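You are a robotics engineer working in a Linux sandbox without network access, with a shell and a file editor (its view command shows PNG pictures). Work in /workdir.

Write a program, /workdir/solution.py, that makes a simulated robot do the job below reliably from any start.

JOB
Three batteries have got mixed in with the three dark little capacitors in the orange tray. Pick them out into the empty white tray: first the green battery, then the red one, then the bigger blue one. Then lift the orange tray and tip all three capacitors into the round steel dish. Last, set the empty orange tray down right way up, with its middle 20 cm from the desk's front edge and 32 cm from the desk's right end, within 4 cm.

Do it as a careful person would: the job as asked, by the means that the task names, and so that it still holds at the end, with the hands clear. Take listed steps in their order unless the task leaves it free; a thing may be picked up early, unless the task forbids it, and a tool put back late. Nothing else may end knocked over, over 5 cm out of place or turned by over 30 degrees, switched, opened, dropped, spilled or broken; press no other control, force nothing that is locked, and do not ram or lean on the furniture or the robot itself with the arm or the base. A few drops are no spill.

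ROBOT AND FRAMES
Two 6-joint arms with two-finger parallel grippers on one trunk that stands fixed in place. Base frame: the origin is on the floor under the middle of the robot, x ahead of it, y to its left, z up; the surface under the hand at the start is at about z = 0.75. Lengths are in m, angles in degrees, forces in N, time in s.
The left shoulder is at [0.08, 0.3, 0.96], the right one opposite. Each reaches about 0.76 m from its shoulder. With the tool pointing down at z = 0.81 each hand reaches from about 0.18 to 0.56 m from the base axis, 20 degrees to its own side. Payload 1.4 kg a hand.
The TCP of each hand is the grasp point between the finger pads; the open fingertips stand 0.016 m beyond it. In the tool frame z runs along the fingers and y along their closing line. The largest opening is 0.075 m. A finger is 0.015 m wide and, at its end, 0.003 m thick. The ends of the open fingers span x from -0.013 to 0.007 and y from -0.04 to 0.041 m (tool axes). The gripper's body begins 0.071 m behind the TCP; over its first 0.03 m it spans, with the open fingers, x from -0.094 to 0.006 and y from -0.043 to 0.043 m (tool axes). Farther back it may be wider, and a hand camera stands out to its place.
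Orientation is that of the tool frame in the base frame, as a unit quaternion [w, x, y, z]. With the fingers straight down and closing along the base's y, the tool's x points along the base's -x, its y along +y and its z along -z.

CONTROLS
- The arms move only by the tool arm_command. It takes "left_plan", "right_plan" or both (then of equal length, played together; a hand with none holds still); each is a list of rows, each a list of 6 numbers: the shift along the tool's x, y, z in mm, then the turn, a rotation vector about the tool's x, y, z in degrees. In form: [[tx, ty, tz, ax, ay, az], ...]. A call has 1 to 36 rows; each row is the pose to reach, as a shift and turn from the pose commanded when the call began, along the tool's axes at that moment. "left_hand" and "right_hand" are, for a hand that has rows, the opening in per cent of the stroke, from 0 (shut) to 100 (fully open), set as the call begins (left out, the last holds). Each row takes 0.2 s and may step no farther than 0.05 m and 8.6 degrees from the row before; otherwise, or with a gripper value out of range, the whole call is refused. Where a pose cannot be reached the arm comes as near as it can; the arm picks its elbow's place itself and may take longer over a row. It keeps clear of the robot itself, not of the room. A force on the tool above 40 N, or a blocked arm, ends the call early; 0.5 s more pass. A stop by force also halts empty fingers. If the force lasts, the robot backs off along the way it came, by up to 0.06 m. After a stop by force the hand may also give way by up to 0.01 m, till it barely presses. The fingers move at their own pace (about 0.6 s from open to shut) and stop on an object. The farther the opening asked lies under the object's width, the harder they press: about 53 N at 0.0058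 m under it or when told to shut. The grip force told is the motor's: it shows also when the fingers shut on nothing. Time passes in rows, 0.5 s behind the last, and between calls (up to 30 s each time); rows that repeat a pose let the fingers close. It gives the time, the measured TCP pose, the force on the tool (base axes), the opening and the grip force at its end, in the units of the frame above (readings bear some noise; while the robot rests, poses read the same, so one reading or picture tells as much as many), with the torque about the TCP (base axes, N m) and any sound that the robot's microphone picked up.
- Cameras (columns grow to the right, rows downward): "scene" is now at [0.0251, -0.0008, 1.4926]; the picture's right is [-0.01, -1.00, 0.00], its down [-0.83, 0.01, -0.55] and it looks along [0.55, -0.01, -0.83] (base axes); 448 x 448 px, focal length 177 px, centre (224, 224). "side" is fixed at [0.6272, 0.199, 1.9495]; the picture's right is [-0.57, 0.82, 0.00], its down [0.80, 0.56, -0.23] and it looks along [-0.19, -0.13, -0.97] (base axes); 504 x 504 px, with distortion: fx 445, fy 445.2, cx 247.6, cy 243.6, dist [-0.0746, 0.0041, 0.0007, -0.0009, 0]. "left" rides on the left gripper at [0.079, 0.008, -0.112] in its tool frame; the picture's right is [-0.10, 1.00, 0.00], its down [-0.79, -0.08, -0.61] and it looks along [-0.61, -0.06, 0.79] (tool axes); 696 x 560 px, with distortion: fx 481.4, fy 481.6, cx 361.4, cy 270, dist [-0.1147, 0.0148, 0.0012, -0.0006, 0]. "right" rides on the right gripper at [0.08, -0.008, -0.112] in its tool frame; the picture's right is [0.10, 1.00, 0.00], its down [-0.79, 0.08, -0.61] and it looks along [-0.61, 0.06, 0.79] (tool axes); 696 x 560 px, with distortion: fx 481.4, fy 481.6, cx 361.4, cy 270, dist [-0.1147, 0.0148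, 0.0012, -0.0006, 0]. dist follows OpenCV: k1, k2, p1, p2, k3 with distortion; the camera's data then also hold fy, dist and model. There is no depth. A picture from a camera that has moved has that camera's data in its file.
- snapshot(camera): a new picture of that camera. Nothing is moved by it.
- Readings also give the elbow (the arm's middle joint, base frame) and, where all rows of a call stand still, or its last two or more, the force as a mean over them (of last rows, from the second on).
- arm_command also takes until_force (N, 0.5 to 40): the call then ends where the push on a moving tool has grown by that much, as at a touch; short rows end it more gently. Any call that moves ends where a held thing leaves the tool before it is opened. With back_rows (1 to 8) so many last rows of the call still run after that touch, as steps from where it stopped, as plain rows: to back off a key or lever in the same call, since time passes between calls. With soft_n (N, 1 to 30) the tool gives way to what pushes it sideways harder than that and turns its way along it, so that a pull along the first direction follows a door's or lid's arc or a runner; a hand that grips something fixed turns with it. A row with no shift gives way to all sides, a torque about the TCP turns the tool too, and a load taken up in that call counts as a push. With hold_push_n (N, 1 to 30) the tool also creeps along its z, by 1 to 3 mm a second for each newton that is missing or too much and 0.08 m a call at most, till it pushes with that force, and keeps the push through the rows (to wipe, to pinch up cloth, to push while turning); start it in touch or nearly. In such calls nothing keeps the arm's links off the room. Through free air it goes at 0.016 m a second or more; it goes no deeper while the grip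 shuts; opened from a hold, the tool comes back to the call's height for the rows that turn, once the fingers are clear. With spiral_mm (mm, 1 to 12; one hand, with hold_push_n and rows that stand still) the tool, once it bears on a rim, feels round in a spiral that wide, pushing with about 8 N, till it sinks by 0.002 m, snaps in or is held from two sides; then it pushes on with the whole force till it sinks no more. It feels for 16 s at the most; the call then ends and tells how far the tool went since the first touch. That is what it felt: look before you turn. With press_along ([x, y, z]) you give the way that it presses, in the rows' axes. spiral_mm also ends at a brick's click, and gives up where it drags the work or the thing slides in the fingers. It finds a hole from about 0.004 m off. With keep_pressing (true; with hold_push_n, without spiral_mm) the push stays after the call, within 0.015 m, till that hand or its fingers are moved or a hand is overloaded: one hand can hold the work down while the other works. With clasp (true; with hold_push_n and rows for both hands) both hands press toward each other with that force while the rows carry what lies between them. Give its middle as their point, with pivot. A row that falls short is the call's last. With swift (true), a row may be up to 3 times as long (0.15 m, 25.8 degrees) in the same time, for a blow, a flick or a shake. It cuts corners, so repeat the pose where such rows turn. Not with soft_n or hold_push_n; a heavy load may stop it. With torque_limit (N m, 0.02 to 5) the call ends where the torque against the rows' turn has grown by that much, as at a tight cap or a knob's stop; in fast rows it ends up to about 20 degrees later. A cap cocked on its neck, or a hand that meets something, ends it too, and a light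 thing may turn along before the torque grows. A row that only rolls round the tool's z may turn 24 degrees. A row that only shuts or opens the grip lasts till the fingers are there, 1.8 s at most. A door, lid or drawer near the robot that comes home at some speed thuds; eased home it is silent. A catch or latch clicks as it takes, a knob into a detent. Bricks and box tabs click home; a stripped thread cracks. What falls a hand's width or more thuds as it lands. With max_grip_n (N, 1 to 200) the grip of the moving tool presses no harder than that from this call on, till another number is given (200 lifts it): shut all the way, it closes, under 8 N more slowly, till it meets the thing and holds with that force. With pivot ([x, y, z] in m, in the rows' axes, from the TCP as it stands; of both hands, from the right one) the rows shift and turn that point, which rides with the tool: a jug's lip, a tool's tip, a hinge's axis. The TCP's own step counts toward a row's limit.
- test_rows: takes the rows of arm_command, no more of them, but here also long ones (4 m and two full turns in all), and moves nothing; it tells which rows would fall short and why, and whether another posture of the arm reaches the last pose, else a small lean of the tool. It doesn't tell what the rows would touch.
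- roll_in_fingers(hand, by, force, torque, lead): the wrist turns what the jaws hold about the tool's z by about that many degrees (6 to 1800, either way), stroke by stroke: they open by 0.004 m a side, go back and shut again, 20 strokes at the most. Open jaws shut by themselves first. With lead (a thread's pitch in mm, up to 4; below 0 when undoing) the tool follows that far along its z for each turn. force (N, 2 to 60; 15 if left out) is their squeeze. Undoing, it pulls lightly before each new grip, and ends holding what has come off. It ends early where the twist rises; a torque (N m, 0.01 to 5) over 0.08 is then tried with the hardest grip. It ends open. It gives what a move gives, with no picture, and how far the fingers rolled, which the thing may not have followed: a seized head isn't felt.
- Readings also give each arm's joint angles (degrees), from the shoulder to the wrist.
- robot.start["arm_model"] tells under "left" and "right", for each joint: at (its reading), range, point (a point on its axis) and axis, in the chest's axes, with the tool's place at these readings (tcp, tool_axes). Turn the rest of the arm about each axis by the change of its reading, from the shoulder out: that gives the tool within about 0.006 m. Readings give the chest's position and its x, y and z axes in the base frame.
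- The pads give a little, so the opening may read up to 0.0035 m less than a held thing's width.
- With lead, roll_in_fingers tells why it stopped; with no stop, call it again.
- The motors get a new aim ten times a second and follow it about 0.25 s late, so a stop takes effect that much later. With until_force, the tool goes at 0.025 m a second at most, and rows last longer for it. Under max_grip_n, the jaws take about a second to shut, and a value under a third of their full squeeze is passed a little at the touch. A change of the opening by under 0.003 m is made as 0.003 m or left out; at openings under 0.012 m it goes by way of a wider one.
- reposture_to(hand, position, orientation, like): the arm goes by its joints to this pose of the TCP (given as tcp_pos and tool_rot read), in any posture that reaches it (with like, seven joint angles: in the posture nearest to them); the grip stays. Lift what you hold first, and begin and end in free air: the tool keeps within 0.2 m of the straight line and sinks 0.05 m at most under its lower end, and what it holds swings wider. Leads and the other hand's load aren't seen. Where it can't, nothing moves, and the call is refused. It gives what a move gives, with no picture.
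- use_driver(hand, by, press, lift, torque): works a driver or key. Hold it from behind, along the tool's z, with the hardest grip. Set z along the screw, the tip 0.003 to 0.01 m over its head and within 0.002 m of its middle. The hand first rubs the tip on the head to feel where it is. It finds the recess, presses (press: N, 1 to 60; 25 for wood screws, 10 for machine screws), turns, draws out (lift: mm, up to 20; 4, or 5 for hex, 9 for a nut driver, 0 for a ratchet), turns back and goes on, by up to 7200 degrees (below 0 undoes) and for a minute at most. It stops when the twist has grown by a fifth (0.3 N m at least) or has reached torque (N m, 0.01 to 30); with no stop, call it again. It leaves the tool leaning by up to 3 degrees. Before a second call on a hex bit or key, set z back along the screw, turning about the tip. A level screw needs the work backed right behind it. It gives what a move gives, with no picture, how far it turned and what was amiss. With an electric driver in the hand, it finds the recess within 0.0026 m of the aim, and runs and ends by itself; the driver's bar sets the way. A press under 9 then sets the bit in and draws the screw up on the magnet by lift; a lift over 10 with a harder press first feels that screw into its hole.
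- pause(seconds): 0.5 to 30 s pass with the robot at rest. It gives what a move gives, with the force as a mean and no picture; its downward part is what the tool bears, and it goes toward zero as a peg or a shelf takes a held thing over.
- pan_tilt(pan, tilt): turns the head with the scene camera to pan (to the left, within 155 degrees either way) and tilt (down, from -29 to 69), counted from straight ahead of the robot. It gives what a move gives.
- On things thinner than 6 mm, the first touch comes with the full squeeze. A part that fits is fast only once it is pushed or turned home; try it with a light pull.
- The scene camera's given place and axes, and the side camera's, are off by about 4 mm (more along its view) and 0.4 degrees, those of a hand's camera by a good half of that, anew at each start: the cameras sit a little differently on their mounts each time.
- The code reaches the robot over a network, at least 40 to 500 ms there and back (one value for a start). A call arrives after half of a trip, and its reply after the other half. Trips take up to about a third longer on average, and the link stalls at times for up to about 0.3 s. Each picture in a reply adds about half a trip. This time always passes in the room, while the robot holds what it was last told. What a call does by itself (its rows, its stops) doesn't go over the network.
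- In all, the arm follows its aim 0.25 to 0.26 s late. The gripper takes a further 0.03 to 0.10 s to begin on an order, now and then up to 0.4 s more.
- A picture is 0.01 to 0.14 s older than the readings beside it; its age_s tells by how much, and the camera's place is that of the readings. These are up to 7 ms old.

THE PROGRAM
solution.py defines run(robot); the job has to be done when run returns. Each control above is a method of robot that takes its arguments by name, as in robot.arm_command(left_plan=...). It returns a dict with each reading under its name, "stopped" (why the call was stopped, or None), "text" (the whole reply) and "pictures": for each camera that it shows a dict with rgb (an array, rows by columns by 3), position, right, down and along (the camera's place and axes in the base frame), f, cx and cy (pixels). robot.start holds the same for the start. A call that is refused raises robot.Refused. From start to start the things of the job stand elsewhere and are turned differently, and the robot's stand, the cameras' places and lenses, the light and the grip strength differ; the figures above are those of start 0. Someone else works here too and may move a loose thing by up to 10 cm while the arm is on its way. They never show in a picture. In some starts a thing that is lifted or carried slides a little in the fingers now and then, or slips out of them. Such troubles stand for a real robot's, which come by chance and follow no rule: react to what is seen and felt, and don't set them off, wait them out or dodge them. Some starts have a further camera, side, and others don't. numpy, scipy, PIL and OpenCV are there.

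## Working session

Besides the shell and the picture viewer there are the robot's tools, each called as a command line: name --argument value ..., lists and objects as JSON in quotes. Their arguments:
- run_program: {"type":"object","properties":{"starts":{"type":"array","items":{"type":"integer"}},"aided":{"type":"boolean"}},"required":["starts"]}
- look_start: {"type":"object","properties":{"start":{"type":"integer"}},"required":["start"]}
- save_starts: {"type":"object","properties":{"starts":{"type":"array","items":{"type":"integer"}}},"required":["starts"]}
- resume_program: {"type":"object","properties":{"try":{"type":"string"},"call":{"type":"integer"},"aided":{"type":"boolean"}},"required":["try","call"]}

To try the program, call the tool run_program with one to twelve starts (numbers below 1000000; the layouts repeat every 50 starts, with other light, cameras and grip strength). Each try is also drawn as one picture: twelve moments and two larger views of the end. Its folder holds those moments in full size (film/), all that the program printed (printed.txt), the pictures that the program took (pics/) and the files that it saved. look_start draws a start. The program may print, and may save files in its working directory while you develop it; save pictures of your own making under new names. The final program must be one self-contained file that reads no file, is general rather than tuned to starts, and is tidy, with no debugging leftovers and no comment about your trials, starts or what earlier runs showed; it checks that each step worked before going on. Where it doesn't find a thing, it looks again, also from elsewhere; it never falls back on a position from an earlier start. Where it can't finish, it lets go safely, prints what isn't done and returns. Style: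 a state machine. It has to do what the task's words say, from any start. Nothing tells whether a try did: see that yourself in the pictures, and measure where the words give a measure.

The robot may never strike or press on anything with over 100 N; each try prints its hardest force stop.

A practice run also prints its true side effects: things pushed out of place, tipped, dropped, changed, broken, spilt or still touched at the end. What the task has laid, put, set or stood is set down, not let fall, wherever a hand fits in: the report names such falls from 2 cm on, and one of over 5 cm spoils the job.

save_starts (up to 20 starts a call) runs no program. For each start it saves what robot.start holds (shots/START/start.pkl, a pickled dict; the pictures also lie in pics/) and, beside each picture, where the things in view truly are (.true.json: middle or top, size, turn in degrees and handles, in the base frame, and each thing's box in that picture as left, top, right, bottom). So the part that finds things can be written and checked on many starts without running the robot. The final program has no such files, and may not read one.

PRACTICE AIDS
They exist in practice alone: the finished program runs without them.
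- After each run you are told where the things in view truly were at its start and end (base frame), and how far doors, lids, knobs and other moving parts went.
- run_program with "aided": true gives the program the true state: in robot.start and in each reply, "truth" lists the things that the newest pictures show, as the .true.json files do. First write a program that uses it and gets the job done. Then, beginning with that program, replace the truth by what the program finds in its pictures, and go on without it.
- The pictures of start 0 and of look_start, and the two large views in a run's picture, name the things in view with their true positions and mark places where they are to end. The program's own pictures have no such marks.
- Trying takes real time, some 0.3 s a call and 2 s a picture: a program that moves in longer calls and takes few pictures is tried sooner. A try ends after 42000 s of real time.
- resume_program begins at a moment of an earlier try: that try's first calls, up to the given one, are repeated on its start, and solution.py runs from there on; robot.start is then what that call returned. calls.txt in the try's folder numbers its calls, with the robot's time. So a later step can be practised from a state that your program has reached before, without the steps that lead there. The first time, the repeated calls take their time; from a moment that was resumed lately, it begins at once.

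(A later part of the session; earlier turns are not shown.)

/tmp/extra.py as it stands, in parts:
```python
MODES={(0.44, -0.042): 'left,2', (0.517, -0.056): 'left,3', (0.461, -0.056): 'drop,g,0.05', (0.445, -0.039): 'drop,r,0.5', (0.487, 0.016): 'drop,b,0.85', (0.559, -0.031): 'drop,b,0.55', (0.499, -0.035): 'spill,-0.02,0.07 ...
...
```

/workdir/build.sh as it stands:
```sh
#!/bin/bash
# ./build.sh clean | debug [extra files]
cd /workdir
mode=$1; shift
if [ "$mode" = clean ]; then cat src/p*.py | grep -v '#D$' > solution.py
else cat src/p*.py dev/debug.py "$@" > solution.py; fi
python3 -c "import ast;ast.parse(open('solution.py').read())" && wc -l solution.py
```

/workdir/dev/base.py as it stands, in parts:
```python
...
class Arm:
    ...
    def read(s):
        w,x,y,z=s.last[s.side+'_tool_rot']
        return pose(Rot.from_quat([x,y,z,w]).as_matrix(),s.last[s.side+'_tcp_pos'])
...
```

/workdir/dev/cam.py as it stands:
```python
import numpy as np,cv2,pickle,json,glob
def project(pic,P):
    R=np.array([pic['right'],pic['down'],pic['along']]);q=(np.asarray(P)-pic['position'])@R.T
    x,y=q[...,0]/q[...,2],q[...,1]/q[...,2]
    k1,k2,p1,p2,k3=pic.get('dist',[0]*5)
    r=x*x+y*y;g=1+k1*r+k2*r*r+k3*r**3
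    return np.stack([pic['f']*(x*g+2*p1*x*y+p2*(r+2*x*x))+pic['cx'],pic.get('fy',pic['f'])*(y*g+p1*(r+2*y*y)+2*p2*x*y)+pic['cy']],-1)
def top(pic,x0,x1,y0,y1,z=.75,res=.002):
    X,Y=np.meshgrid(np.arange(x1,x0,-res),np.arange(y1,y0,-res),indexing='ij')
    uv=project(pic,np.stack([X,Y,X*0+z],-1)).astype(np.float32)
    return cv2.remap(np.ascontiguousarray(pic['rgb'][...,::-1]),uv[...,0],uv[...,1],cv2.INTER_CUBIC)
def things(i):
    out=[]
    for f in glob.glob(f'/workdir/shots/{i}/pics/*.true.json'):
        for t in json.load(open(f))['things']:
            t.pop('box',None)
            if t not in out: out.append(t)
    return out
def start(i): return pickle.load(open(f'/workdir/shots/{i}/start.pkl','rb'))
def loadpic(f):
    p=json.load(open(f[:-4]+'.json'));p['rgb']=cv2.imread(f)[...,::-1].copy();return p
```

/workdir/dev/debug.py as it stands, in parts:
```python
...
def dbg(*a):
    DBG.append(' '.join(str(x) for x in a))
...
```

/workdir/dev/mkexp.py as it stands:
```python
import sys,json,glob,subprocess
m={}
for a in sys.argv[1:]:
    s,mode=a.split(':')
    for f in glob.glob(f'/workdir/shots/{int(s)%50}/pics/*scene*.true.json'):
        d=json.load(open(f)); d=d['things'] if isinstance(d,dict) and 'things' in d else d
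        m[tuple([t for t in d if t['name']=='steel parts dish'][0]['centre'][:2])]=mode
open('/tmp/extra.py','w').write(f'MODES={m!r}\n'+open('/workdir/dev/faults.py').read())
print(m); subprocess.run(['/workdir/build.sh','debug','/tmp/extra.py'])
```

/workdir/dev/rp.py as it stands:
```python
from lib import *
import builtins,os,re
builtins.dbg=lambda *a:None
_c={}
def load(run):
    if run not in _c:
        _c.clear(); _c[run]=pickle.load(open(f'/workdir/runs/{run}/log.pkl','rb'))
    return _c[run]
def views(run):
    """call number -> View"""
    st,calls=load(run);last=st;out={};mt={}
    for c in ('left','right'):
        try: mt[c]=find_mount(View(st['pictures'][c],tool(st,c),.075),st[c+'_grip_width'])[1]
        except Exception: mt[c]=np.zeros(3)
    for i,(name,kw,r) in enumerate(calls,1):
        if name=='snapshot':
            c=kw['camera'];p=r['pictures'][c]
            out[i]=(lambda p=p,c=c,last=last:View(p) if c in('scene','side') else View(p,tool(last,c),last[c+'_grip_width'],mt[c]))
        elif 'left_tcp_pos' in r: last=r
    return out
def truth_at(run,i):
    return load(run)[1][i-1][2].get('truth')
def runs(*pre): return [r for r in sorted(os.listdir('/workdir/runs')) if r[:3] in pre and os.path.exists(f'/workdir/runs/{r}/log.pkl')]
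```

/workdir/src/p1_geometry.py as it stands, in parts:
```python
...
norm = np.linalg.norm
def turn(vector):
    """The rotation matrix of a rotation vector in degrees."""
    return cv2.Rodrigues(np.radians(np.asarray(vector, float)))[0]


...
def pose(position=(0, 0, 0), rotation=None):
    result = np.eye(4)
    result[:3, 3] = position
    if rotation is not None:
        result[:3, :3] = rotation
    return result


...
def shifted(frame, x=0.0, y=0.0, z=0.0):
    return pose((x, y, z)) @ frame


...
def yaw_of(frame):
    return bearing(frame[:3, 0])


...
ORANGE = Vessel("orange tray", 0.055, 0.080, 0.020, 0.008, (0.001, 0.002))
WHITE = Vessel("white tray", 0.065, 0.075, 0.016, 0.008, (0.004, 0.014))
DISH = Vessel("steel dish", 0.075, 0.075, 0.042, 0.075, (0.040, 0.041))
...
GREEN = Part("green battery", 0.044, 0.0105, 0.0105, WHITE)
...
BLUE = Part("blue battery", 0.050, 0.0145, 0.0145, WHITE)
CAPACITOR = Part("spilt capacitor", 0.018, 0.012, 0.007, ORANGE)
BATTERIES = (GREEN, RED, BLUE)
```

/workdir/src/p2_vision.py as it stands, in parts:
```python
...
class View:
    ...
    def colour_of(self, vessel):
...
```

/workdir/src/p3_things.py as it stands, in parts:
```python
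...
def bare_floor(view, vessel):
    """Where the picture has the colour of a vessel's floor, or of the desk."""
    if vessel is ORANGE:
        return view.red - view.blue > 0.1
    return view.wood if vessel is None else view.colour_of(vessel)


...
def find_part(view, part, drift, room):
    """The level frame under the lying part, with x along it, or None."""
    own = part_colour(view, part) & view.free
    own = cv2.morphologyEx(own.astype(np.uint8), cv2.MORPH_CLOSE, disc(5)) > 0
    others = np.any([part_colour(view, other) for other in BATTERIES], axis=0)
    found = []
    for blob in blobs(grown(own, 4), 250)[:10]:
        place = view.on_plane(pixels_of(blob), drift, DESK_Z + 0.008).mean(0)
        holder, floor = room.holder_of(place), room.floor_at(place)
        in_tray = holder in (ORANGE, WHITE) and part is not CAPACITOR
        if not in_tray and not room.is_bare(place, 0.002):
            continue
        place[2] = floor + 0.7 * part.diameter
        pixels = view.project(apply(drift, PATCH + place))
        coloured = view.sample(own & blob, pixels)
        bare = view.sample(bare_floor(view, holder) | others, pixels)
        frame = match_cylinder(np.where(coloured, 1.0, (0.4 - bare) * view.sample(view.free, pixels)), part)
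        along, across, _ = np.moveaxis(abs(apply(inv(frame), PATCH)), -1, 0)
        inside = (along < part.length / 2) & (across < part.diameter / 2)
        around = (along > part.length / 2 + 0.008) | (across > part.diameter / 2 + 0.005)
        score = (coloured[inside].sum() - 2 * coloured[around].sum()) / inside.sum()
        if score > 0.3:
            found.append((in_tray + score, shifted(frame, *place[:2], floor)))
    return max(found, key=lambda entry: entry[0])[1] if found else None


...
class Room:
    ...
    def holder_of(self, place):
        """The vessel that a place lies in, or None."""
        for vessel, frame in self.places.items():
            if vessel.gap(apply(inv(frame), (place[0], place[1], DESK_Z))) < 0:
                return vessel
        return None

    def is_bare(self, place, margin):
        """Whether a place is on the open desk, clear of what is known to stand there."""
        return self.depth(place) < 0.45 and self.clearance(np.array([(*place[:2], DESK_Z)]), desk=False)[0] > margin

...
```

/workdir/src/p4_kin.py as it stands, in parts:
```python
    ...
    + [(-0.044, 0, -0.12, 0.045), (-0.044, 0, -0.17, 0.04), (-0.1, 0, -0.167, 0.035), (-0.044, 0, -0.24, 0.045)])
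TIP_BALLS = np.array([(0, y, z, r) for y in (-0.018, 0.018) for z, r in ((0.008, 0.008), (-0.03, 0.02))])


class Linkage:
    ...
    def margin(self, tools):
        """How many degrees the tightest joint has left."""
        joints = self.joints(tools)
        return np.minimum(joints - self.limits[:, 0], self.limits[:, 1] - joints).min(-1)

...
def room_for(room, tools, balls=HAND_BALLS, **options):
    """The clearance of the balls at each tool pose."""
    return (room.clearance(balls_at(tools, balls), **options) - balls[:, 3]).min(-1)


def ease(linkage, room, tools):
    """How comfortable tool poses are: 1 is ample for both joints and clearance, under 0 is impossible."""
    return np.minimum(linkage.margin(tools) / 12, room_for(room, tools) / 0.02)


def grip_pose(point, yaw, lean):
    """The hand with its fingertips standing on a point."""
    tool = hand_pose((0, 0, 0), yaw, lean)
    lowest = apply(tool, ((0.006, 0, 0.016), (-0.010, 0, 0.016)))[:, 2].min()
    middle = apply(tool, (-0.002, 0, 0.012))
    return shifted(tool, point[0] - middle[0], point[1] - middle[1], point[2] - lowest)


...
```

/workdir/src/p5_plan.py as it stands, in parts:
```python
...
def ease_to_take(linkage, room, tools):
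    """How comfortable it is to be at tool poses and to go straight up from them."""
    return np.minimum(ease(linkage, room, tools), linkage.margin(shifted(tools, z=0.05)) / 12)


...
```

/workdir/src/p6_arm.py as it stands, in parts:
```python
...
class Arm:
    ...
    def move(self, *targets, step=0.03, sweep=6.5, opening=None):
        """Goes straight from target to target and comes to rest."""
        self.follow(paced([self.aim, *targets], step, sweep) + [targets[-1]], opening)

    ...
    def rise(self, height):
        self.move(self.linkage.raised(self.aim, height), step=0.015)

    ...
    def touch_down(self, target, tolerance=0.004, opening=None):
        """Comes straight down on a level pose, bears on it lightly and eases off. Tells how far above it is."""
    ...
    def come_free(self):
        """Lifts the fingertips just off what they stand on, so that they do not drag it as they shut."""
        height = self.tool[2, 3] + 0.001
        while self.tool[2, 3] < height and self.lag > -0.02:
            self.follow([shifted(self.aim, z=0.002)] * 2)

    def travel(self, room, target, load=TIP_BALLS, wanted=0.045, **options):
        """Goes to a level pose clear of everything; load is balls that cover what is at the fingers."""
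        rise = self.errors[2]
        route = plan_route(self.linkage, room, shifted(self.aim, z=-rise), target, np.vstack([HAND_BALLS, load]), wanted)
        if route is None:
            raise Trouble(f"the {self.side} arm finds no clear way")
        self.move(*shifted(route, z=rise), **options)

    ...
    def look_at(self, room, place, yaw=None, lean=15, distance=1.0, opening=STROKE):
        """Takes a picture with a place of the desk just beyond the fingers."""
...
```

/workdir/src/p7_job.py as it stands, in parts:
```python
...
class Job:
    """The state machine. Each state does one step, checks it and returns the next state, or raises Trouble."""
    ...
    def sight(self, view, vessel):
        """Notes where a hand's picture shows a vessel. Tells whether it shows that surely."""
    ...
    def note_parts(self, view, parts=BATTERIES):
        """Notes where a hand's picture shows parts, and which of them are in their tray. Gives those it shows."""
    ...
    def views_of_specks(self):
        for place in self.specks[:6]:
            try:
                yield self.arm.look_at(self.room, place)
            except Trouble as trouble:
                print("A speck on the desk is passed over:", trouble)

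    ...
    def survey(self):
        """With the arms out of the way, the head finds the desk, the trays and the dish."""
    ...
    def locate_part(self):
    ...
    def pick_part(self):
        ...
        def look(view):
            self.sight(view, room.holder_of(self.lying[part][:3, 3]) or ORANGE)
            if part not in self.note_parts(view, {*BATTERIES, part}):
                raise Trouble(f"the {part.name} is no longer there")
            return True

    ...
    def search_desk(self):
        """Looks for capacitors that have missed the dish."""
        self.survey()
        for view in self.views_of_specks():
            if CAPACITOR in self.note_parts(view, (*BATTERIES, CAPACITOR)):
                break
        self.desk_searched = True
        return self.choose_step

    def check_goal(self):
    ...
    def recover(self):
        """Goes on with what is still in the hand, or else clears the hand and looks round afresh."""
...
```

View /tmp/a.png

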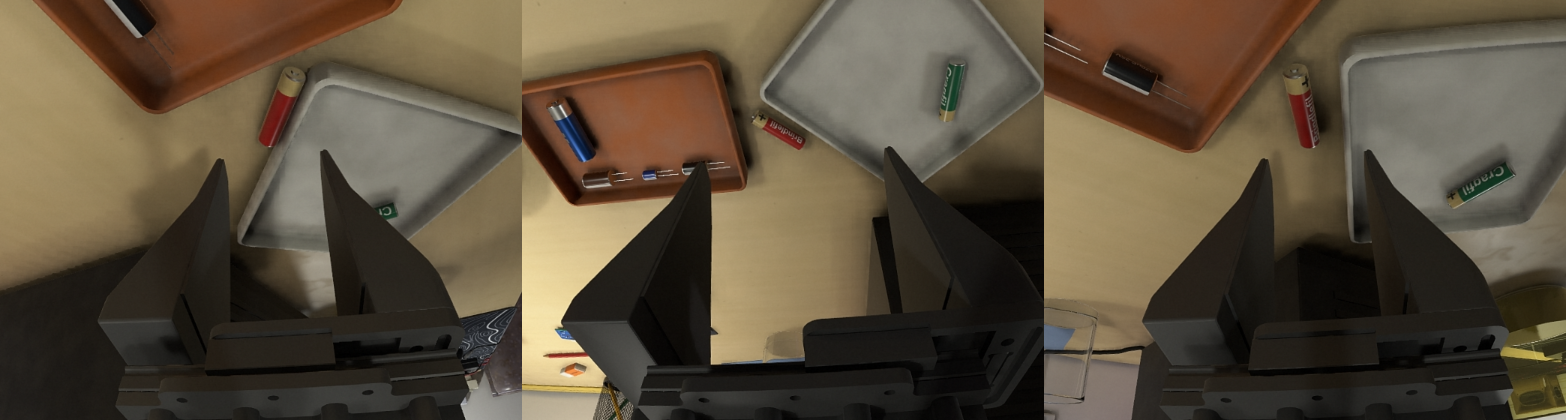

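```bash
cd /workdir/dev && ls; cat lib.py; echo ----; cat t_pour.py | head -50; echo ----; cat t_part.py
```

```text
a.txt
b.txt
base.py
cam.py
check.py
debug.py
faults.py
fing.py
kin.py
lib.py
m1.png
m2.png
m3.png
mkexp.py
mont.py
pL.txt
pR.txt
pour_0.pkl
pour_25.pkl
pours.py
pours2.py
rp.py
shapefit.py
summ.py
t_cal.py
t_goal.py
t_moved.py
t_part.py
t_plan.py
t_pour.py
t_pour2.py
t_route.py
t_scene.py
t_tips.py
tv.py
x_bulk.py
x_pour.py
import sys,pickle,glob,time
exec(''.join(open(f).read() for f in sorted(glob.glob('/workdir/src/p*.py'))))
from mont import montage
from fing import tool
from cam import things,start,loadpic
np.set_printoptions(precision=1,suppress=True,linewidth=200)
NM={ORANGE:'capacitor tray',WHITE:'battery tray',DISH:'steel parts dish'}
def true_place(st,ves):
    t=[t for t in things(st) if t['name']==NM[ves]][0]
    return on_desk(*t['centre'][:2],t['yaw']+90*(ves is ORANGE))
def draw(v,sg=()):
    im=v.rgb[...,::-1].copy()
    for ves,fr in sg:
        for z in (0,ves.height): cv2.polylines(im,[(v.project(apply(fr,ves.ring(z)))*16).astype(np.int32)],True,(0,255,0),1,cv2.LINE_AA,4)
    return im
----
from lib import *
def true_room(st):
    s=start(st);v=View(s['pictures']['scene']);o=true_place(st,ORANGE)
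    room=Room(v,shifted(o,-.17,-.7));room.places={k:true_place(st,k) for k in NM}
    u=apply(inv(room.desk),MAP_POINTS)
    room.to_tall=ndimage.distance_transform_edt(~((u[...,0]>.28)&(u[...,1]>.88)&(u[...,1]<1.16)))*MAP_CELL
    room.to_clutter=ndimage.distance_transform_edt(~(u[...,0]>.31))*MAP_CELL
    return room
if __name__=='__main__':
  L=Linkage(start(0),'left')
  for st in map(int,sys.argv[1:]):
    room=true_room(st);o=room.places.pop(ORANGE)
    G=wall_grips((-30,-25,-20,-10,0,20,30));e=np.minimum(ease(L,room,o@G),L.margin(shifted(o,z=.06)@G)/12)
    res=[];t=time.time()
    for g,ee in zip(G[e>.2],e[e>.2]):
        for c in itertools.product((1,-1),(1,-1)):
            for sl in (20,45,70):
                cf,tr=plan_pour(L,room,g,c,sl)
                res.append((min(cf[:-1].min(),ee),ee,cf,g,c,sl,tr))
    res.sort(key=lambda r:-r[0]);print(st,(e>.2).sum(),'%.0fs'%(time.time()-t),o[:2,3]*100,room.places[DISH][:2,3]*100)
    for r in res[:3]: print('  ','%.1f'%r[1],r[2],r[3][:3,3]*1e3,'z',r[3][:3,2]*10,r[4],r[5],L.joints(r[6][-2]@r[3]).round())
----
from rp import *
E_=[];miss=0;ims=[];t0=time.time()
for run in runs(*sys.argv[1:]):
    st,calls=load(run);vs=views(run)
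    v=vs[3]();room=Room(v,find_desk(v))
    for k in vs:
        if calls[k-1][1]['camera']!='left' or k>60: continue
        tr=[t for t in truth_at(run,k) if 'centre' in t];v=vs[k]()
        for ves in (ORANGE,WHITE):
            tv=[t for t in tr if t['name']==NM[ves]]
            if not tv or norm(v.tool[:2,3]-tv[0]['centre'][:2])>.1: continue
            T=on_desk(*tv[0]['centre'][:2],tv[0]['yaw']+90*(ves is ORANGE))
            sg=find_vessel(v,ves,T,(0,1,0))
            if not sg: continue
            room.places[ves]=sg.level
            L=sg.level@pose(rotation=turn((0,0,180*(abs(wrap(yaw_of(sg.level)-yaw_of(T)))>90))))
            bs=[t for t in tr if t['name'] in('small battery','aa battery') and ves.gap(apply(inv(T),t['centre']))<0 and t['centre'][2]<.765]
            fs={b:find_part(v,b,sg.drift,room) for b in BATTERIES}
            fs={b:T@inv(L)@f for b,f in fs.items() if f is not None and room.holder_of(f[:2,3]) is ves}
            for t in bs:
                c=[(norm(f[:2,3]-t['centre'][:2]),b,f) for b,f in fs.items() if (b is BLUE)==(t['name'][0]=='a')]
                if not c or min(c,key=lambda e:e[0])[0]>.012:
                    px=v.project(apply(sg.drift@L@inv(T),t['centre']))
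                    0 and print('miss',run,k,t['name'],ves.name,px,v.sample(v.free,px[None]));continue
                _,b,f=min(c,key=lambda e:e[0]);d=(f[:3,3]-t['centre'])@turn((0,0,t['yaw']))
                E_.append((ves is ORANGE,BATTERIES.index(b),d[0]*1e3,d[1]*1e3,wrap(yaw_of(f)-t['yaw'],180)))
                if abs(d[1])>.002 and ves is ORANGE:
                    G=sg.drift@L@inv(T);im=v.rgb[...,::-1].copy()
                    for fr,col in ((f,(0,255,0)),(pose((*t['centre'][:2],f[2,3]),turn((0,0,t['yaw']))),(0,255,255))):
                        cv2.polylines(im,[v.project(apply(G@fr,b.outline()+(0,0,b.diameter/2))).round().astype(np.int32)],True,col,1)
                    c=v.project(apply(G,t['centre'])).astype(int);im=np.pad(im,((100,100),(100,100),(0,0)))
                    im=im[c[1]:c[1]+200,c[0]:c[0]+200].copy();cv2.putText(im,f'{run[9:]} {k} {d[1]*1e3:.1f}',(2,14),0,.5,(255,255,255));ims.append(im)
            if 0 and len(fs)>len(bs): print('extra',run,k,[b.name for b in fs])
E_=np.array(E_)
for o in (1,0):
    for b in range(3):
        e=E_[(E_[:,0]==o)&(E_[:,1]==b)][:,2:];print(o,b,len(e),e.mean(0),e.std(0),abs(e).max(0))
print(time.time()-t0)

ims=ims[:18]+[ims[0]*0]*(-len(ims[:18])%6)
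cv2.imwrite('/tmp/a.png',np.vstack([np.hstack(ims[i:i+6]) for i in range(0,len(ims),6)]))
```

```bash
cd /workdir && python3 - <<'EOF'
def sub(p,a,b):
    s=open(p).read(); assert s.count(a)==1,(p,a,s.count(a)); open(p,'w').write(s.replace(a,b))
p='src/p3_things.py'
sub(p,'''    """Where the picture has the colour of a vessel's floor, or of the desk."""
    if vessel is ORANGE:
        return view.red - view.blue > 0.1
    return view.wood if vessel is None else view.colour_of(vessel)
''','''    """Where the picture has the colour of a vessel's floor, or of the desk and the trays on it."""
    if vessel is None:
        return view.wood | view.colour_of(ORANGE) | view.colour_of(WHITE)
    return view.red - view.blue > 0.1 if vessel is ORANGE else view.colour_of(vessel)
''')
sub(p,'room.is_bare(place, 0.002)','room.is_bare(place, 0.0)')
p='src/p4_kin.py'
sub(p,'''TIP_BALLS = np.array([(0, y, z, r) for y in (-0.018, 0.018) for z, r in ((0.008, 0.008), (-0.03, 0.02))])
''','''TIP_BALLS = np.array([(0, y, z, r) for y in (-0.018, 0.018) for z, r in ((0.008, 0.008), (-0.03, 0.02))]
                     + [(-0.04, y, -0.045, 0.015) for y in (-0.012, 0.012)])
''')
p='src/p5_plan.py'
sub(p,'''    """How comfortable it is to be at tool poses and to go straight up from them."""
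    return np.minimum(ease(linkage, room, tools), linkage.margin(shifted(tools, z=0.05)) / 12)
''','''    """How comfortable it is to be at tool poses with open fingers, and to go straight up from them."""
    fingers = 0.8 + room_for(room, tools, TIP_BALLS, desk=False) / 0.012
    return np.min([ease(linkage, room, tools), fingers, linkage.margin(shifted(tools, z=0.05)) / 12], axis=0)
''')
p='src/p7_job.py'
sub(p,'''            self.sight(view, room.holder_of(self.lying[part][:3, 3]) or ORANGE)
''','''            holder = room.holder_of(self.lying[part][:3, 3])
            for vessel in (holder,) if holder else (ORANGE, WHITE):
                self.sight(view, vessel)
''')
EOF
cat dev/t_plan.py | head -40; cat >> dev/faults.py <<'EOF'
def _wall(robot,which,along):
    job=Job(robot); job.survey(); arm=job.arm; part={'g':GREEN,'b':BLUE}[which]; sgn=1 if which=='g' else -1
    job.part=part; job.locate_part()
    T=job.room.places[ORANGE]; T=T@pose(rotation=turn((0,0,180*(abs(yaw_of(T))>90))))
    f=job.lying[part]; g=shifted(grip_pose(f[:3,3],0,20),y=-sgn*0.017)
    arm.travel(job.room,shifted(g,z=.03),opening=0.0); arm.touch_down(g,0.002); arm.come_free()
    d=0.077-part.diameter-0.004-sgn*(g[1,3]-T[1,3])+0.001
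    arm.move(shifted(arm.aim,y=sgn*d),step=0.002); arm.move(shifted(arm.aim,y=-sgn*.005)); arm.rise(.05)
    dbg('PUSHED')
    for k in range(4):
        try:
            job.survey(); job.locate_part(); job.pick_part(); print('picked at try',k+1); return
        except Trouble as t:
            print(t); dbg('TROUBLE',t); job.recover()
_exp=experiment
def experiment(robot):
    dish=[t for t in robot.start['truth'] if t['name']=='steel parts dish'][0]['centre']
    mode=min(MODES.items(),key=lambda kv:norm(np.array(kv[0])-dish[:2]))[1].split(',')
    return _wall(robot,mode[1],0) if mode[0]=='wall' else _exp(robot)
EOF
cd dev && python3 mkexp.py 24:wall,g 25:wall,g 26:wall,g 27:wall,g 28:wall,b 29:wall,b
```

```text
from t_pour import *
L=Linkage(start(0),'left');R=Linkage(start(0),'right')
print(len(POUR_GRIPS),len(CARRY_GRIPS))
for st in map(int,sys.argv[1:]):
    room=true_room(st);o=room.places.pop(ORANGE);t=time.time()
    e=ease_to_take(L,room,o@POUR_GRIPS);res=[]
    for k in np.flatnonzero(e>.2):
        w,tools=plan_pour(L,room,POUR_GRIPS[k]);res.append((min(w,e[k]),k,len(tools)))
    res.sort(key=lambda r:(-round(r[0],2),r[1]));g=POUR_GRIPS[res[0][1]];t1=time.time()
    w,spot=plan_put_away(L,room,g);w2,sp=plan_hand_over(L,R,room,g)
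    print(st,'%.2f k%d n%d'%res[0],g[:2,3]*1e3,'direct %.2f'%w,'over %.2f'%w2,(sp[:2,3]-room.goal[:2,3])*100,'%.0f'%yaw_of(sp),'t %.1f %.1f'%(t1-t,time.time()-t1))
1639 solution.py
{(0.44, -0.042): 'wall,g', (0.517, -0.056): 'wall,g', (0.461, -0.056): 'wall,g', (0.445, -0.039): 'wall,g', (0.487, 0.016): 'wall,b', (0.559, -0.031): 'wall,b'}
```

run_program --starts '[24,25,26,27,28,29]' --aided true

```text
start 24: the program ran to its end; ended at 56 s after 35 calls; force stops 0; side effects: cell new is still touched; picture: runs/015_start24/film.png
truly, at the start (base frame, m): small battery middle [0.505, 0.19, 0.759], turned 0.0 degrees; battery tray middle [0.506, 0.354, 0.758], turned -95.0 degrees; small battery middle [0.505, 0.15, 0.759], turned 0.0 degrees; aa battery middle [0.505, 0.11, 0.761], turned 0.0 degrees; capacitor tray middle [0.52, 0.15, 0.76], turned -90.0 degrees; steel parts dish middle [0.44, -0.042, 0.771], turned -72.0 degrees; capacitor middle [0.555, 0.199, 0.759], turned -90.0 degrees; capacitor middle [0.555, 0.114, 0.76], turned -90.0 degrees; bare desk strip top [0.48, 0.02, 0.75], turned -90.0 degrees; power resistor middle [0.686, -0.358, 0.758], turned -84.0 degrees; glass fuse middle [0.692, -0.252, 0.757], turned -98.0 degrees; power resistor middle [0.73, -0.36, 0.758], turned -89.0 degrees; blown fuse middle [0.732, -0.254, 0.757], turned -88.0 degrees; parts tray middle [0.735, -0.32, 0.758], turned -92.0 degrees; precision screwdriver middle [0.723, -0.471, 0.756], turned -6.0 degrees; precision screwdriver middle [0.733, -0.504, 0.756], turned 3.0 degrees
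truly, at the end (base frame, m): small battery middle [0.502, 0.215, 0.805], turned -6.0 degrees; battery tray middle [0.506, 0.354, 0.758], turned -95.0 degrees; small battery middle [0.502, 0.152, 0.759], turned 1.0 degrees; aa battery middle [0.503, 0.114, 0.761], turned 1.0 degrees; capacitor tray middle [0.517, 0.154, 0.76], turned -89.0 degrees; steel parts dish middle [0.44, -0.042, 0.771], turned -72.0 degrees; capacitor middle [0.551, 0.203, 0.759], turned -89.0 degrees; capacitor middle [0.555, 0.163, 0.758], turned -89.0 degrees; capacitor middle [0.553, 0.118, 0.76], turned -89.0 degrees; bare desk strip top [0.48, 0.02, 0.75], turned -90.0 degrees; screw tray middle [0.725, 0.1, 0.756], turned -94.0 degrees; battery cover middle [0.85, 0.09, 0.752], turned -78.0 degrees; tumbler middle [0.9, 0.22, 0.796], turned -90.0 degrees; computer tower middle [0.801, 0.467, 0.935], turned -90.0 degrees; spare circuit board middle [0.86, -0.02, 0.754], turned -82.0 degrees
picked at try 1

start 25: the program ran to its end; ended at 78 s after 50 calls; force stops 0; side effects: cell new is still touched; picture: runs/015_start25/film.png
truly, at the start (base frame, m): small battery middle [0.505, 0.19, 0.759], turned 0.0 degrees; battery tray middle [0.524, 0.392, 0.758], turned -23.0 degrees; small battery middle [0.505, 0.15, 0.759], turned 0.0 degrees; aa battery middle [0.505, 0.11, 0.761], turned 0.0 degrees; capacitor tray middle [0.52, 0.15, 0.76], turned -90.0 degrees; steel parts dish middle [0.517, -0.056, 0.771], turned 94.0 degrees; capacitor middle [0.555, 0.199, 0.759], turned -90.0 degrees; capacitor middle [0.555, 0.114, 0.76], turned -90.0 degrees; bare desk strip top [0.48, 0.02, 0.75], turned -90.0 degrees; power resistor middle [0.686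, -0.358, 0.758], turned -84.0 degrees; glass fuse middle [0.692, -0.252, 0.757], turned -98.0 degrees; power resistor middle [0.73, -0.36, 0.758], turned -89.0 degrees; blown fuse middle [0.732, -0.254, 0.757], turned -88.0 degrees; parts tray middle [0.735, -0.32, 0.758], turned -92.0 degrees; precision screwdriver middle [0.723, -0.471, 0.756], turned -6.0 degrees; case screw middle [0.702, 0.108, 0.756], turned 50.0 degrees
truly, at the end (base frame, m): small battery middle [0.505, 0.174, 0.805], turned -9.0 degrees; battery tray middle [0.524, 0.392, 0.758], turned -23.0 degrees; small battery middle [0.508, 0.148, 0.759], turned -1.0 degrees; aa battery middle [0.508, 0.11, 0.761], turned 0.0 degrees; capacitor tray middle [0.523, 0.143, 0.76], turned -90.0 degrees; steel parts dish middle [0.517, -0.056, 0.771], turned 94.0 degrees; capacitor middle [0.558, 0.192, 0.759], turned -90.0 degrees; capacitor middle [0.561, 0.152, 0.758], turned -90.0 degrees; capacitor middle [0.558, 0.107, 0.76], turned -90.0 degrees; bare desk strip top [0.48, 0.02, 0.75], turned -90.0 degrees; screw tray middle [0.725, 0.1, 0.756], turned -94.0 degrees; battery cover middle [0.85, 0.09, 0.752], turned -78.0 degrees; tumbler middle [0.9, 0.22, 0.796], turned -90.0 degrees; spare circuit board middle [0.86, -0.02, 0.754], turned -82.0 degrees; computer tower middle [0.801, 0.467, 0.935], turned -90.0 degrees
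the fingers missed the green battery
picked at try 2

start 26: the program ran to its end; ended at 89 s after 46 calls; force stops 0; side effects: cell new is still touched; picture: runs/015_start26/film.png
truly, at the start (base frame, m): small battery middle [0.505, 0.19, 0.759], turned 0.0 degrees; battery tray middle [0.501, 0.346, 0.758], turned 160.0 degrees; small battery middle [0.505, 0.15, 0.759], turned 0.0 degrees; aa battery middle [0.505, 0.11, 0.761], turned 0.0 degrees; capacitor tray middle [0.52, 0.15, 0.76], turned -90.0 degrees; steel parts dish middle [0.461, -0.056, 0.771], turned 174.0 degrees; capacitor middle [0.555, 0.199, 0.759], turned -90.0 degrees; capacitor middle [0.555, 0.114, 0.76], turned -90.0 degrees; bare desk strip top [0.48, 0.02, 0.75], turned -90.0 degrees; power resistor middle [0.686, -0.358, 0.758], turned -84.0 degrees; glass fuse middle [0.692, -0.252, 0.757], turned -98.0 degrees; power resistor middle [0.73, -0.36, 0.758], turned -89.0 degrees; blown fuse middle [0.732, -0.254, 0.757], turned -88.0 degrees; parts tray middle [0.735, -0.32, 0.758], turned -92.0 degrees; precision screwdriver middle [0.723, -0.471, 0.756], turned -6.0 degrees; precision screwdriver middle [0.733, -0.504, 0.756], turned 3.0 degrees
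truly, at the end (base frame, m): small battery middle [0.508, 0.181, 0.805], turned 0.0 degrees; battery tray middle [0.501, 0.346, 0.758], turned 160.0 degrees; small battery middle [0.505, 0.148, 0.759], turned 1.0 degrees; aa battery middle [0.506, 0.109, 0.761], turned 1.0 degrees; capacitor tray middle [0.521, 0.143, 0.76], turned -89.0 degrees; steel parts dish middle [0.461, -0.056, 0.771], turned 174.0 degrees; capacitor middle [0.555, 0.193, 0.759], turned -89.0 degrees; capacitor middle [0.558, 0.153, 0.758], turned -89.0 degrees; capacitor middle [0.556, 0.108, 0.76], turned -89.0 degrees; bare desk strip top [0.48, 0.02, 0.75], turned -90.0 degrees; screw tray middle [0.725, 0.1, 0.756], turned -94.0 degrees; battery cover middle [0.85, 0.09, 0.752], turned -78.0 degrees; tumbler middle [0.9, 0.22, 0.796], turned -90.0 degrees; spare circuit board middle [0.86, -0.02, 0.754], turned -82.0 degrees; computer tower middle [0.801, 0.467, 0.935], turned -90.0 degrees
the fingers missed the green battery
picked at try 2

start 27: the program ran to its end; ended at 77 s after 51 calls; force stops 0; side effects: cell new is still touched; picture: runs/015_start27/film.png
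truly, at the start (base frame, m): small battery middle [0.455, 0.19, 0.759], turned 0.0 degrees; battery tray middle [0.455, 0.345, 0.758], turned -43.0 degrees; small battery middle [0.455, 0.15, 0.759], turned 0.0 degrees; aa battery middle [0.455, 0.11, 0.761], turned 0.0 degrees; capacitor tray middle [0.47, 0.15, 0.76], turned -90.0 degrees; steel parts dish middle [0.445, -0.039, 0.771], turned -96.0 degrees; capacitor middle [0.505, 0.199, 0.759], turned -90.0 degrees; capacitor middle [0.508, 0.159, 0.758], turned -90.0 degrees; capacitor middle [0.505, 0.114, 0.76], turned -90.0 degrees; bare desk strip top [0.43, 0.02, 0.75], turned -90.0 degrees; power resistor middle [0.636, -0.358, 0.758], turned -84.0 degrees; glass fuse middle [0.642, -0.252, 0.757], turned -98.0 degrees; power resistor middle [0.68, -0.36, 0.758], turned -89.0 degrees; blown fuse middle [0.682, -0.254, 0.757], turned -88.0 degrees; parts tray middle [0.685, -0.32, 0.758], turned -92.0 degrees; precision screwdriver middle [0.673, -0.471, 0.756], turned -6.0 degrees
truly, at the end (base frame, m): small battery middle [0.452, 0.213, 0.806], turned -4.0 degrees; battery tray middle [0.455, 0.345, 0.758], turned -43.0 degrees; small battery middle [0.454, 0.151, 0.759], turned 1.0 degrees; aa battery middle [0.454, 0.113, 0.761], turned 1.0 degrees; capacitor tray middle [0.469, 0.152, 0.76], turned -89.0 degrees; steel parts dish middle [0.445, -0.039, 0.771], turned -96.0 degrees; capacitor middle [0.503, 0.201, 0.759], turned -89.0 degrees; capacitor middle [0.507, 0.161, 0.758], turned -89.0 degrees; capacitor middle [0.504, 0.116, 0.76], turned -89.0 degrees; bare desk strip top [0.43, 0.02, 0.75], turned -90.0 degrees; screw tray middle [0.675, 0.1, 0.756], turned -94.0 degrees;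 battery cover middle [0.8, 0.09, 0.752], turned -78.0 degrees; tumbler middle [0.85, 0.22, 0.796], turned -90.0 degrees; computer tower middle [0.751, 0.467, 0.935], turned -90.0 degrees; spare circuit board middle [0.81, -0.02, 0.754], turned -82.0 degrees
the fingers missed the green battery
picked at try 2

start 28: the program ran to its end; ended at 55 s after 31 calls; force stops 0; side effects: battery is still touched; picture: runs/015_start28/film.png
truly, at the start (base frame, m): small battery middle [0.505, 0.24, 0.759], turned 0.0 degrees; battery tray middle [0.51, 0.418, 0.758], turned -104.0 degrees; small battery middle [0.505, 0.2, 0.759], turned 0.0 degrees; aa battery middle [0.505, 0.16, 0.761], turned 0.0 degrees; capacitor tray middle [0.52, 0.2, 0.76], turned -90.0 degrees; steel parts dish middle [0.487, 0.016, 0.771], turned -4.0 degrees; capacitor middle [0.555, 0.249, 0.759], turned -90.0 degrees; capacitor middle [0.558, 0.209, 0.758], turned -90.0 degrees; capacitor middle [0.555, 0.164, 0.76], turned -90.0 degrees; bare desk strip top [0.48, 0.07, 0.75], turned -90.0 degrees; power resistor middle [0.686, -0.308, 0.758], turned -84.0 degrees; glass fuse middle [0.692, -0.202, 0.757], turned -98.0 degrees; precision screwdriver middle [0.723, -0.421, 0.756], turned -6.0 degrees; power resistor middle [0.73, -0.31, 0.758], turned -89.0 degrees; case screw middle [0.702, 0.158, 0.756], turned 50.0 degrees; parts tray middle [0.735, -0.27, 0.758], turned -92.0 degrees
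truly, at the end (base frame, m): small battery middle [0.505, 0.24, 0.759], turned 0.0 degrees; battery tray middle [0.51, 0.418, 0.758], turned -104.0 degrees; small battery middle [0.505, 0.2, 0.759], turned 0.0 degrees; aa battery middle [0.503, 0.149, 0.803], turned 4.0 degrees; capacitor tray middle [0.52, 0.2, 0.76], turned -90.0 degrees; steel parts dish middle [0.487, 0.016, 0.771], turned -4.0 degrees; capacitor middle [0.555, 0.249, 0.759], turned -90.0 degrees; capacitor middle [0.558, 0.209, 0.758], turned -90.0 degrees; capacitor middle [0.555, 0.164, 0.76], turned -90.0 degrees; bare desk strip top [0.48, 0.07, 0.75], turned -90.0 degrees; case screw middle [0.702, 0.158, 0.756], turned 50.0 degrees; case screw middle [0.716, 0.147, 0.756], turned -50.0 degrees; screw tray middle [0.725, 0.15, 0.756], turned -94.0 degrees; case screw middle [0.729, 0.156, 0.756], turned 5.0 degrees; case screw middle [0.743, 0.144, 0.756], turned -10.0 degrees; battery cover middle [0.85, 0.14, 0.752], turned -78.0 degrees
picked at try 1

start 29: the program ran to its end; ended at 49 s after 32 calls; force stops 0; side effects: battery is still touched; picture: runs/015_start29/film.png
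truly, at the start (base frame, m): small battery middle [0.505, 0.19, 0.759], turned 0.0 degrees; battery tray middle [0.529, 0.435, 0.758], turned 15.0 degrees; small battery middle [0.505, 0.15, 0.759], turned 0.0 degrees; aa battery middle [0.505, 0.11, 0.761], turned 0.0 degrees; capacitor tray middle [0.52, 0.15, 0.76], turned -90.0 degrees; steel parts dish middle [0.559, -0.031, 0.771], turned 177.0 degrees; capacitor middle [0.555, 0.199, 0.759], turned -90.0 degrees; capacitor middle [0.555, 0.114, 0.76], turned -90.0 degrees; bare desk strip top [0.48, 0.02, 0.75], turned -90.0 degrees; power resistor middle [0.686, -0.358, 0.758], turned -84.0 degrees; glass fuse middle [0.692, -0.252, 0.757], turned -98.0 degrees; power resistor middle [0.73, -0.36, 0.758], turned -89.0 degrees; parts tray middle [0.735, -0.32, 0.758], turned -92.0 degrees; precision screwdriver middle [0.723, -0.471, 0.756], turned -6.0 degrees; case screw middle [0.702, 0.108, 0.756], turned 50.0 degrees; precision screwdriver middle [0.733, -0.504, 0.756], turned 3.0 degrees
truly, at the end (base frame, m): small battery middle [0.504, 0.188, 0.759], turned 0.0 degrees; battery tray middle [0.529, 0.435, 0.758], turned 15.0 degrees; small battery middle [0.504, 0.148, 0.759], turned 0.0 degrees; aa battery middle [0.501, 0.089, 0.807], turned -2.0 degrees; capacitor tray middle [0.519, 0.147, 0.76], turned -90.0 degrees; steel parts dish middle [0.559, -0.031, 0.771], turned 177.0 degrees; capacitor middle [0.554, 0.197, 0.759], turned -90.0 degrees; capacitor middle [0.557, 0.157, 0.758], turned -90.0 degrees; capacitor middle [0.554, 0.112, 0.76], turned -90.0 degrees; bare desk strip top [0.48, 0.02, 0.75], turned -90.0 degrees; screw tray middle [0.725, 0.1, 0.756], turned -94.0 degrees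; battery cover middle [0.85, 0.09, 0.752], turned -78.0 degrees; spare circuit board middle [0.86, -0.02, 0.754], turned -82.0 degrees; salvaged circuit board middle [0.85, -0.11, 0.754], turned -104.0 degrees; blown fuse middle [0.732, -0.254, 0.757], turned -88.0 degrees; tumbler middle [0.9, 0.22, 0.796], turned -90.0 degrees
picked at try 1
```

```bash
cd /workdir/runs && for s in 24 25 26 27 28 29; do echo == $s; awk '/PUSHED/{f=1} f' 015_start$s/dbg.txt | awk '/PICK/{f=1} /RECOVER/{f=0} f' | grep -E "sight|parts|pinch|miss|TROUBLE" | sed 's/yaw.*TRUE/TRUE/' | cut -c1-150; done
```

```text
== 24
   sight orange tray [525.8 151.4] TRUE [520. 150. 760.] -90.0 0
   parts b[518.2 113.1]-4 g[504.8 219.5]-3 r[510.2 150.3]1 TRUE [507. 220. 759.]-6 [505. 150. 759.]0 [505. 112. 761.]0
   pinch [ 0.  -4.7  0. ] 17.1 -1.4
   miss [ 5.4 -0.5  0.5]
== 25
   sight orange tray [522.6 152.5] TRUE [519. 152. 760.] -90.0 0
   parts g[510.5 219.1]170 b[511.9 114. ]174 r[506.9 151.6]-3 TRUE [507. 218. 759.]-12 [505. 151. 759.]0 [505. 113. 761.]0
   pinch [0.  4.2 0. ] 18.2 -0.3
   miss [10.3 -1.1 15.6]
TROUBLE the fingers missed the green battery
   sight orange tray [527.8 145.4] TRUE [524. 143. 760.] -90.0 0
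   parts g[508.6 169.9]170 b[517.1 112. ]-4 r[512.8 150.1]-3 TRUE [505. 168. 759.]-9 [509. 148. 759.]-1 [509. 109. 761.]0
   pinch [ 0.  -3.1  0. ] 20.2 1.7
   miss [ 2.1 -0.5  0.6]
== 26
   sight orange tray [522.2 152.3] TRUE [519. 150. 760.] -90.0 0
   parts g[507.9 222.8]-1 b[512.4 115.4]172 r[506.5 152.8]-3 TRUE [505. 221. 759.]-2 [505. 150. 759.]0 [505. 112. 761.]0
   pinch [ 0.  -4.7  0. ] 17.1 -1.4
   miss [ 3.3 -0.4 15.5]
TROUBLE the fingers missed the green battery
   sight orange tray [524.8 145.1] TRUE [521. 143. 760.] -89.0 0
   parts g[510.6 180.8]-1 b[513.9 112.4]-2 r[509.6 149.6]-1 TRUE [507. 179. 759.]1 [506. 148. 759.]1 [506. 109. 761.]1
   pinch [0. 0. 0.] 26.5 8.0
   miss [ 1.4 -0.6  1.9]
== 27
   sight orange tray [472.9 148.3] TRUE [470. 150. 760.] -90.0 0
   parts r[457.9 148. ]0 b[461.3 110.5]-2 g[457.3 217.2]-3 TRUE [457. 220. 759.]-4 [455. 150. 759.]0 [455. 112. 761.]0
   pinch [ 0.  -4.5  0. ] 17.5 -1.0
   miss [1.1 0.1 8.2]
TROUBLE the fingers missed the green battery
   sight orange tray [471.9 148.6] TRUE [469. 151. 760.] -90.0 0
   parts r[457. 148.]0 b[460.8 110.4]-2 g[456.9 212.6]-3 TRUE [456. 216. 759.]-3 [454. 151. 759.]0 [455. 112. 761.]0
   pinch [ 0.  -3.3  0. ] 20.0 1.5
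   miss [ 1.7 -0.7  0.7]
== 28
   sight orange tray [520.8 202.8] TRUE [520. 200. 760.] -90.0 0
   parts b[513.2 146. ]6 g[503.3 240.6]4 r[505.4 201.6]3 TRUE [505. 240. 759.]0 [505. 200. 759.]0 [506. 144. 761.]4
   pinch [0.  1.9 0. ] 26.7 4.2
   miss [ 0.3 -0.3  0.4]
== 29
   sight orange tray [520.4 144. ] TRUE [519. 150. 760.] -90.0 0
   parts g[504.5 182.9]1 r[504.8 143.6]2 b[509.1  77.2]-2 TRUE [505. 190. 759.]0 [505. 150. 759.]0 [504.  84. 761.]-3
   pinch [0.  4.4 0. ] 21.7 -0.8
   miss [ 3.6 -1.5  0. ]
```

```bash
cd /workdir && python3 - <<'EOF'
def sub(p,a,b):
    s=open(p).read(); assert s.count(a)==1,(p,a,s.count(a)); open(p,'w').write(s.replace(a,b))
p='src/p7_job.py'
sub(p,'''        self.survey()
        for view in self.views_of_specks():
            if CAPACITOR in self.note_parts(view, (*BATTERIES, CAPACITOR)):
                break
        self.desk_searched = True
        return self.choose_step
''','''        dbg("SEARCH")  #D
        self.desk_searched = True
        view = self.arm.look_at(self.room, self.room.places[DISH][:3, 3], lean=-20, distance=1.3)
        self.sight(view, DISH)
        self.note_parts(view, (CAPACITOR,))
        self.survey()
        for view in self.views_of_specks():
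            if CAPACITOR in self.note_parts(view, (*BATTERIES, CAPACITOR)):
                break
        return self.choose_step
''')
EOF
./build.sh debug
```

```text
1575 solution.py
```

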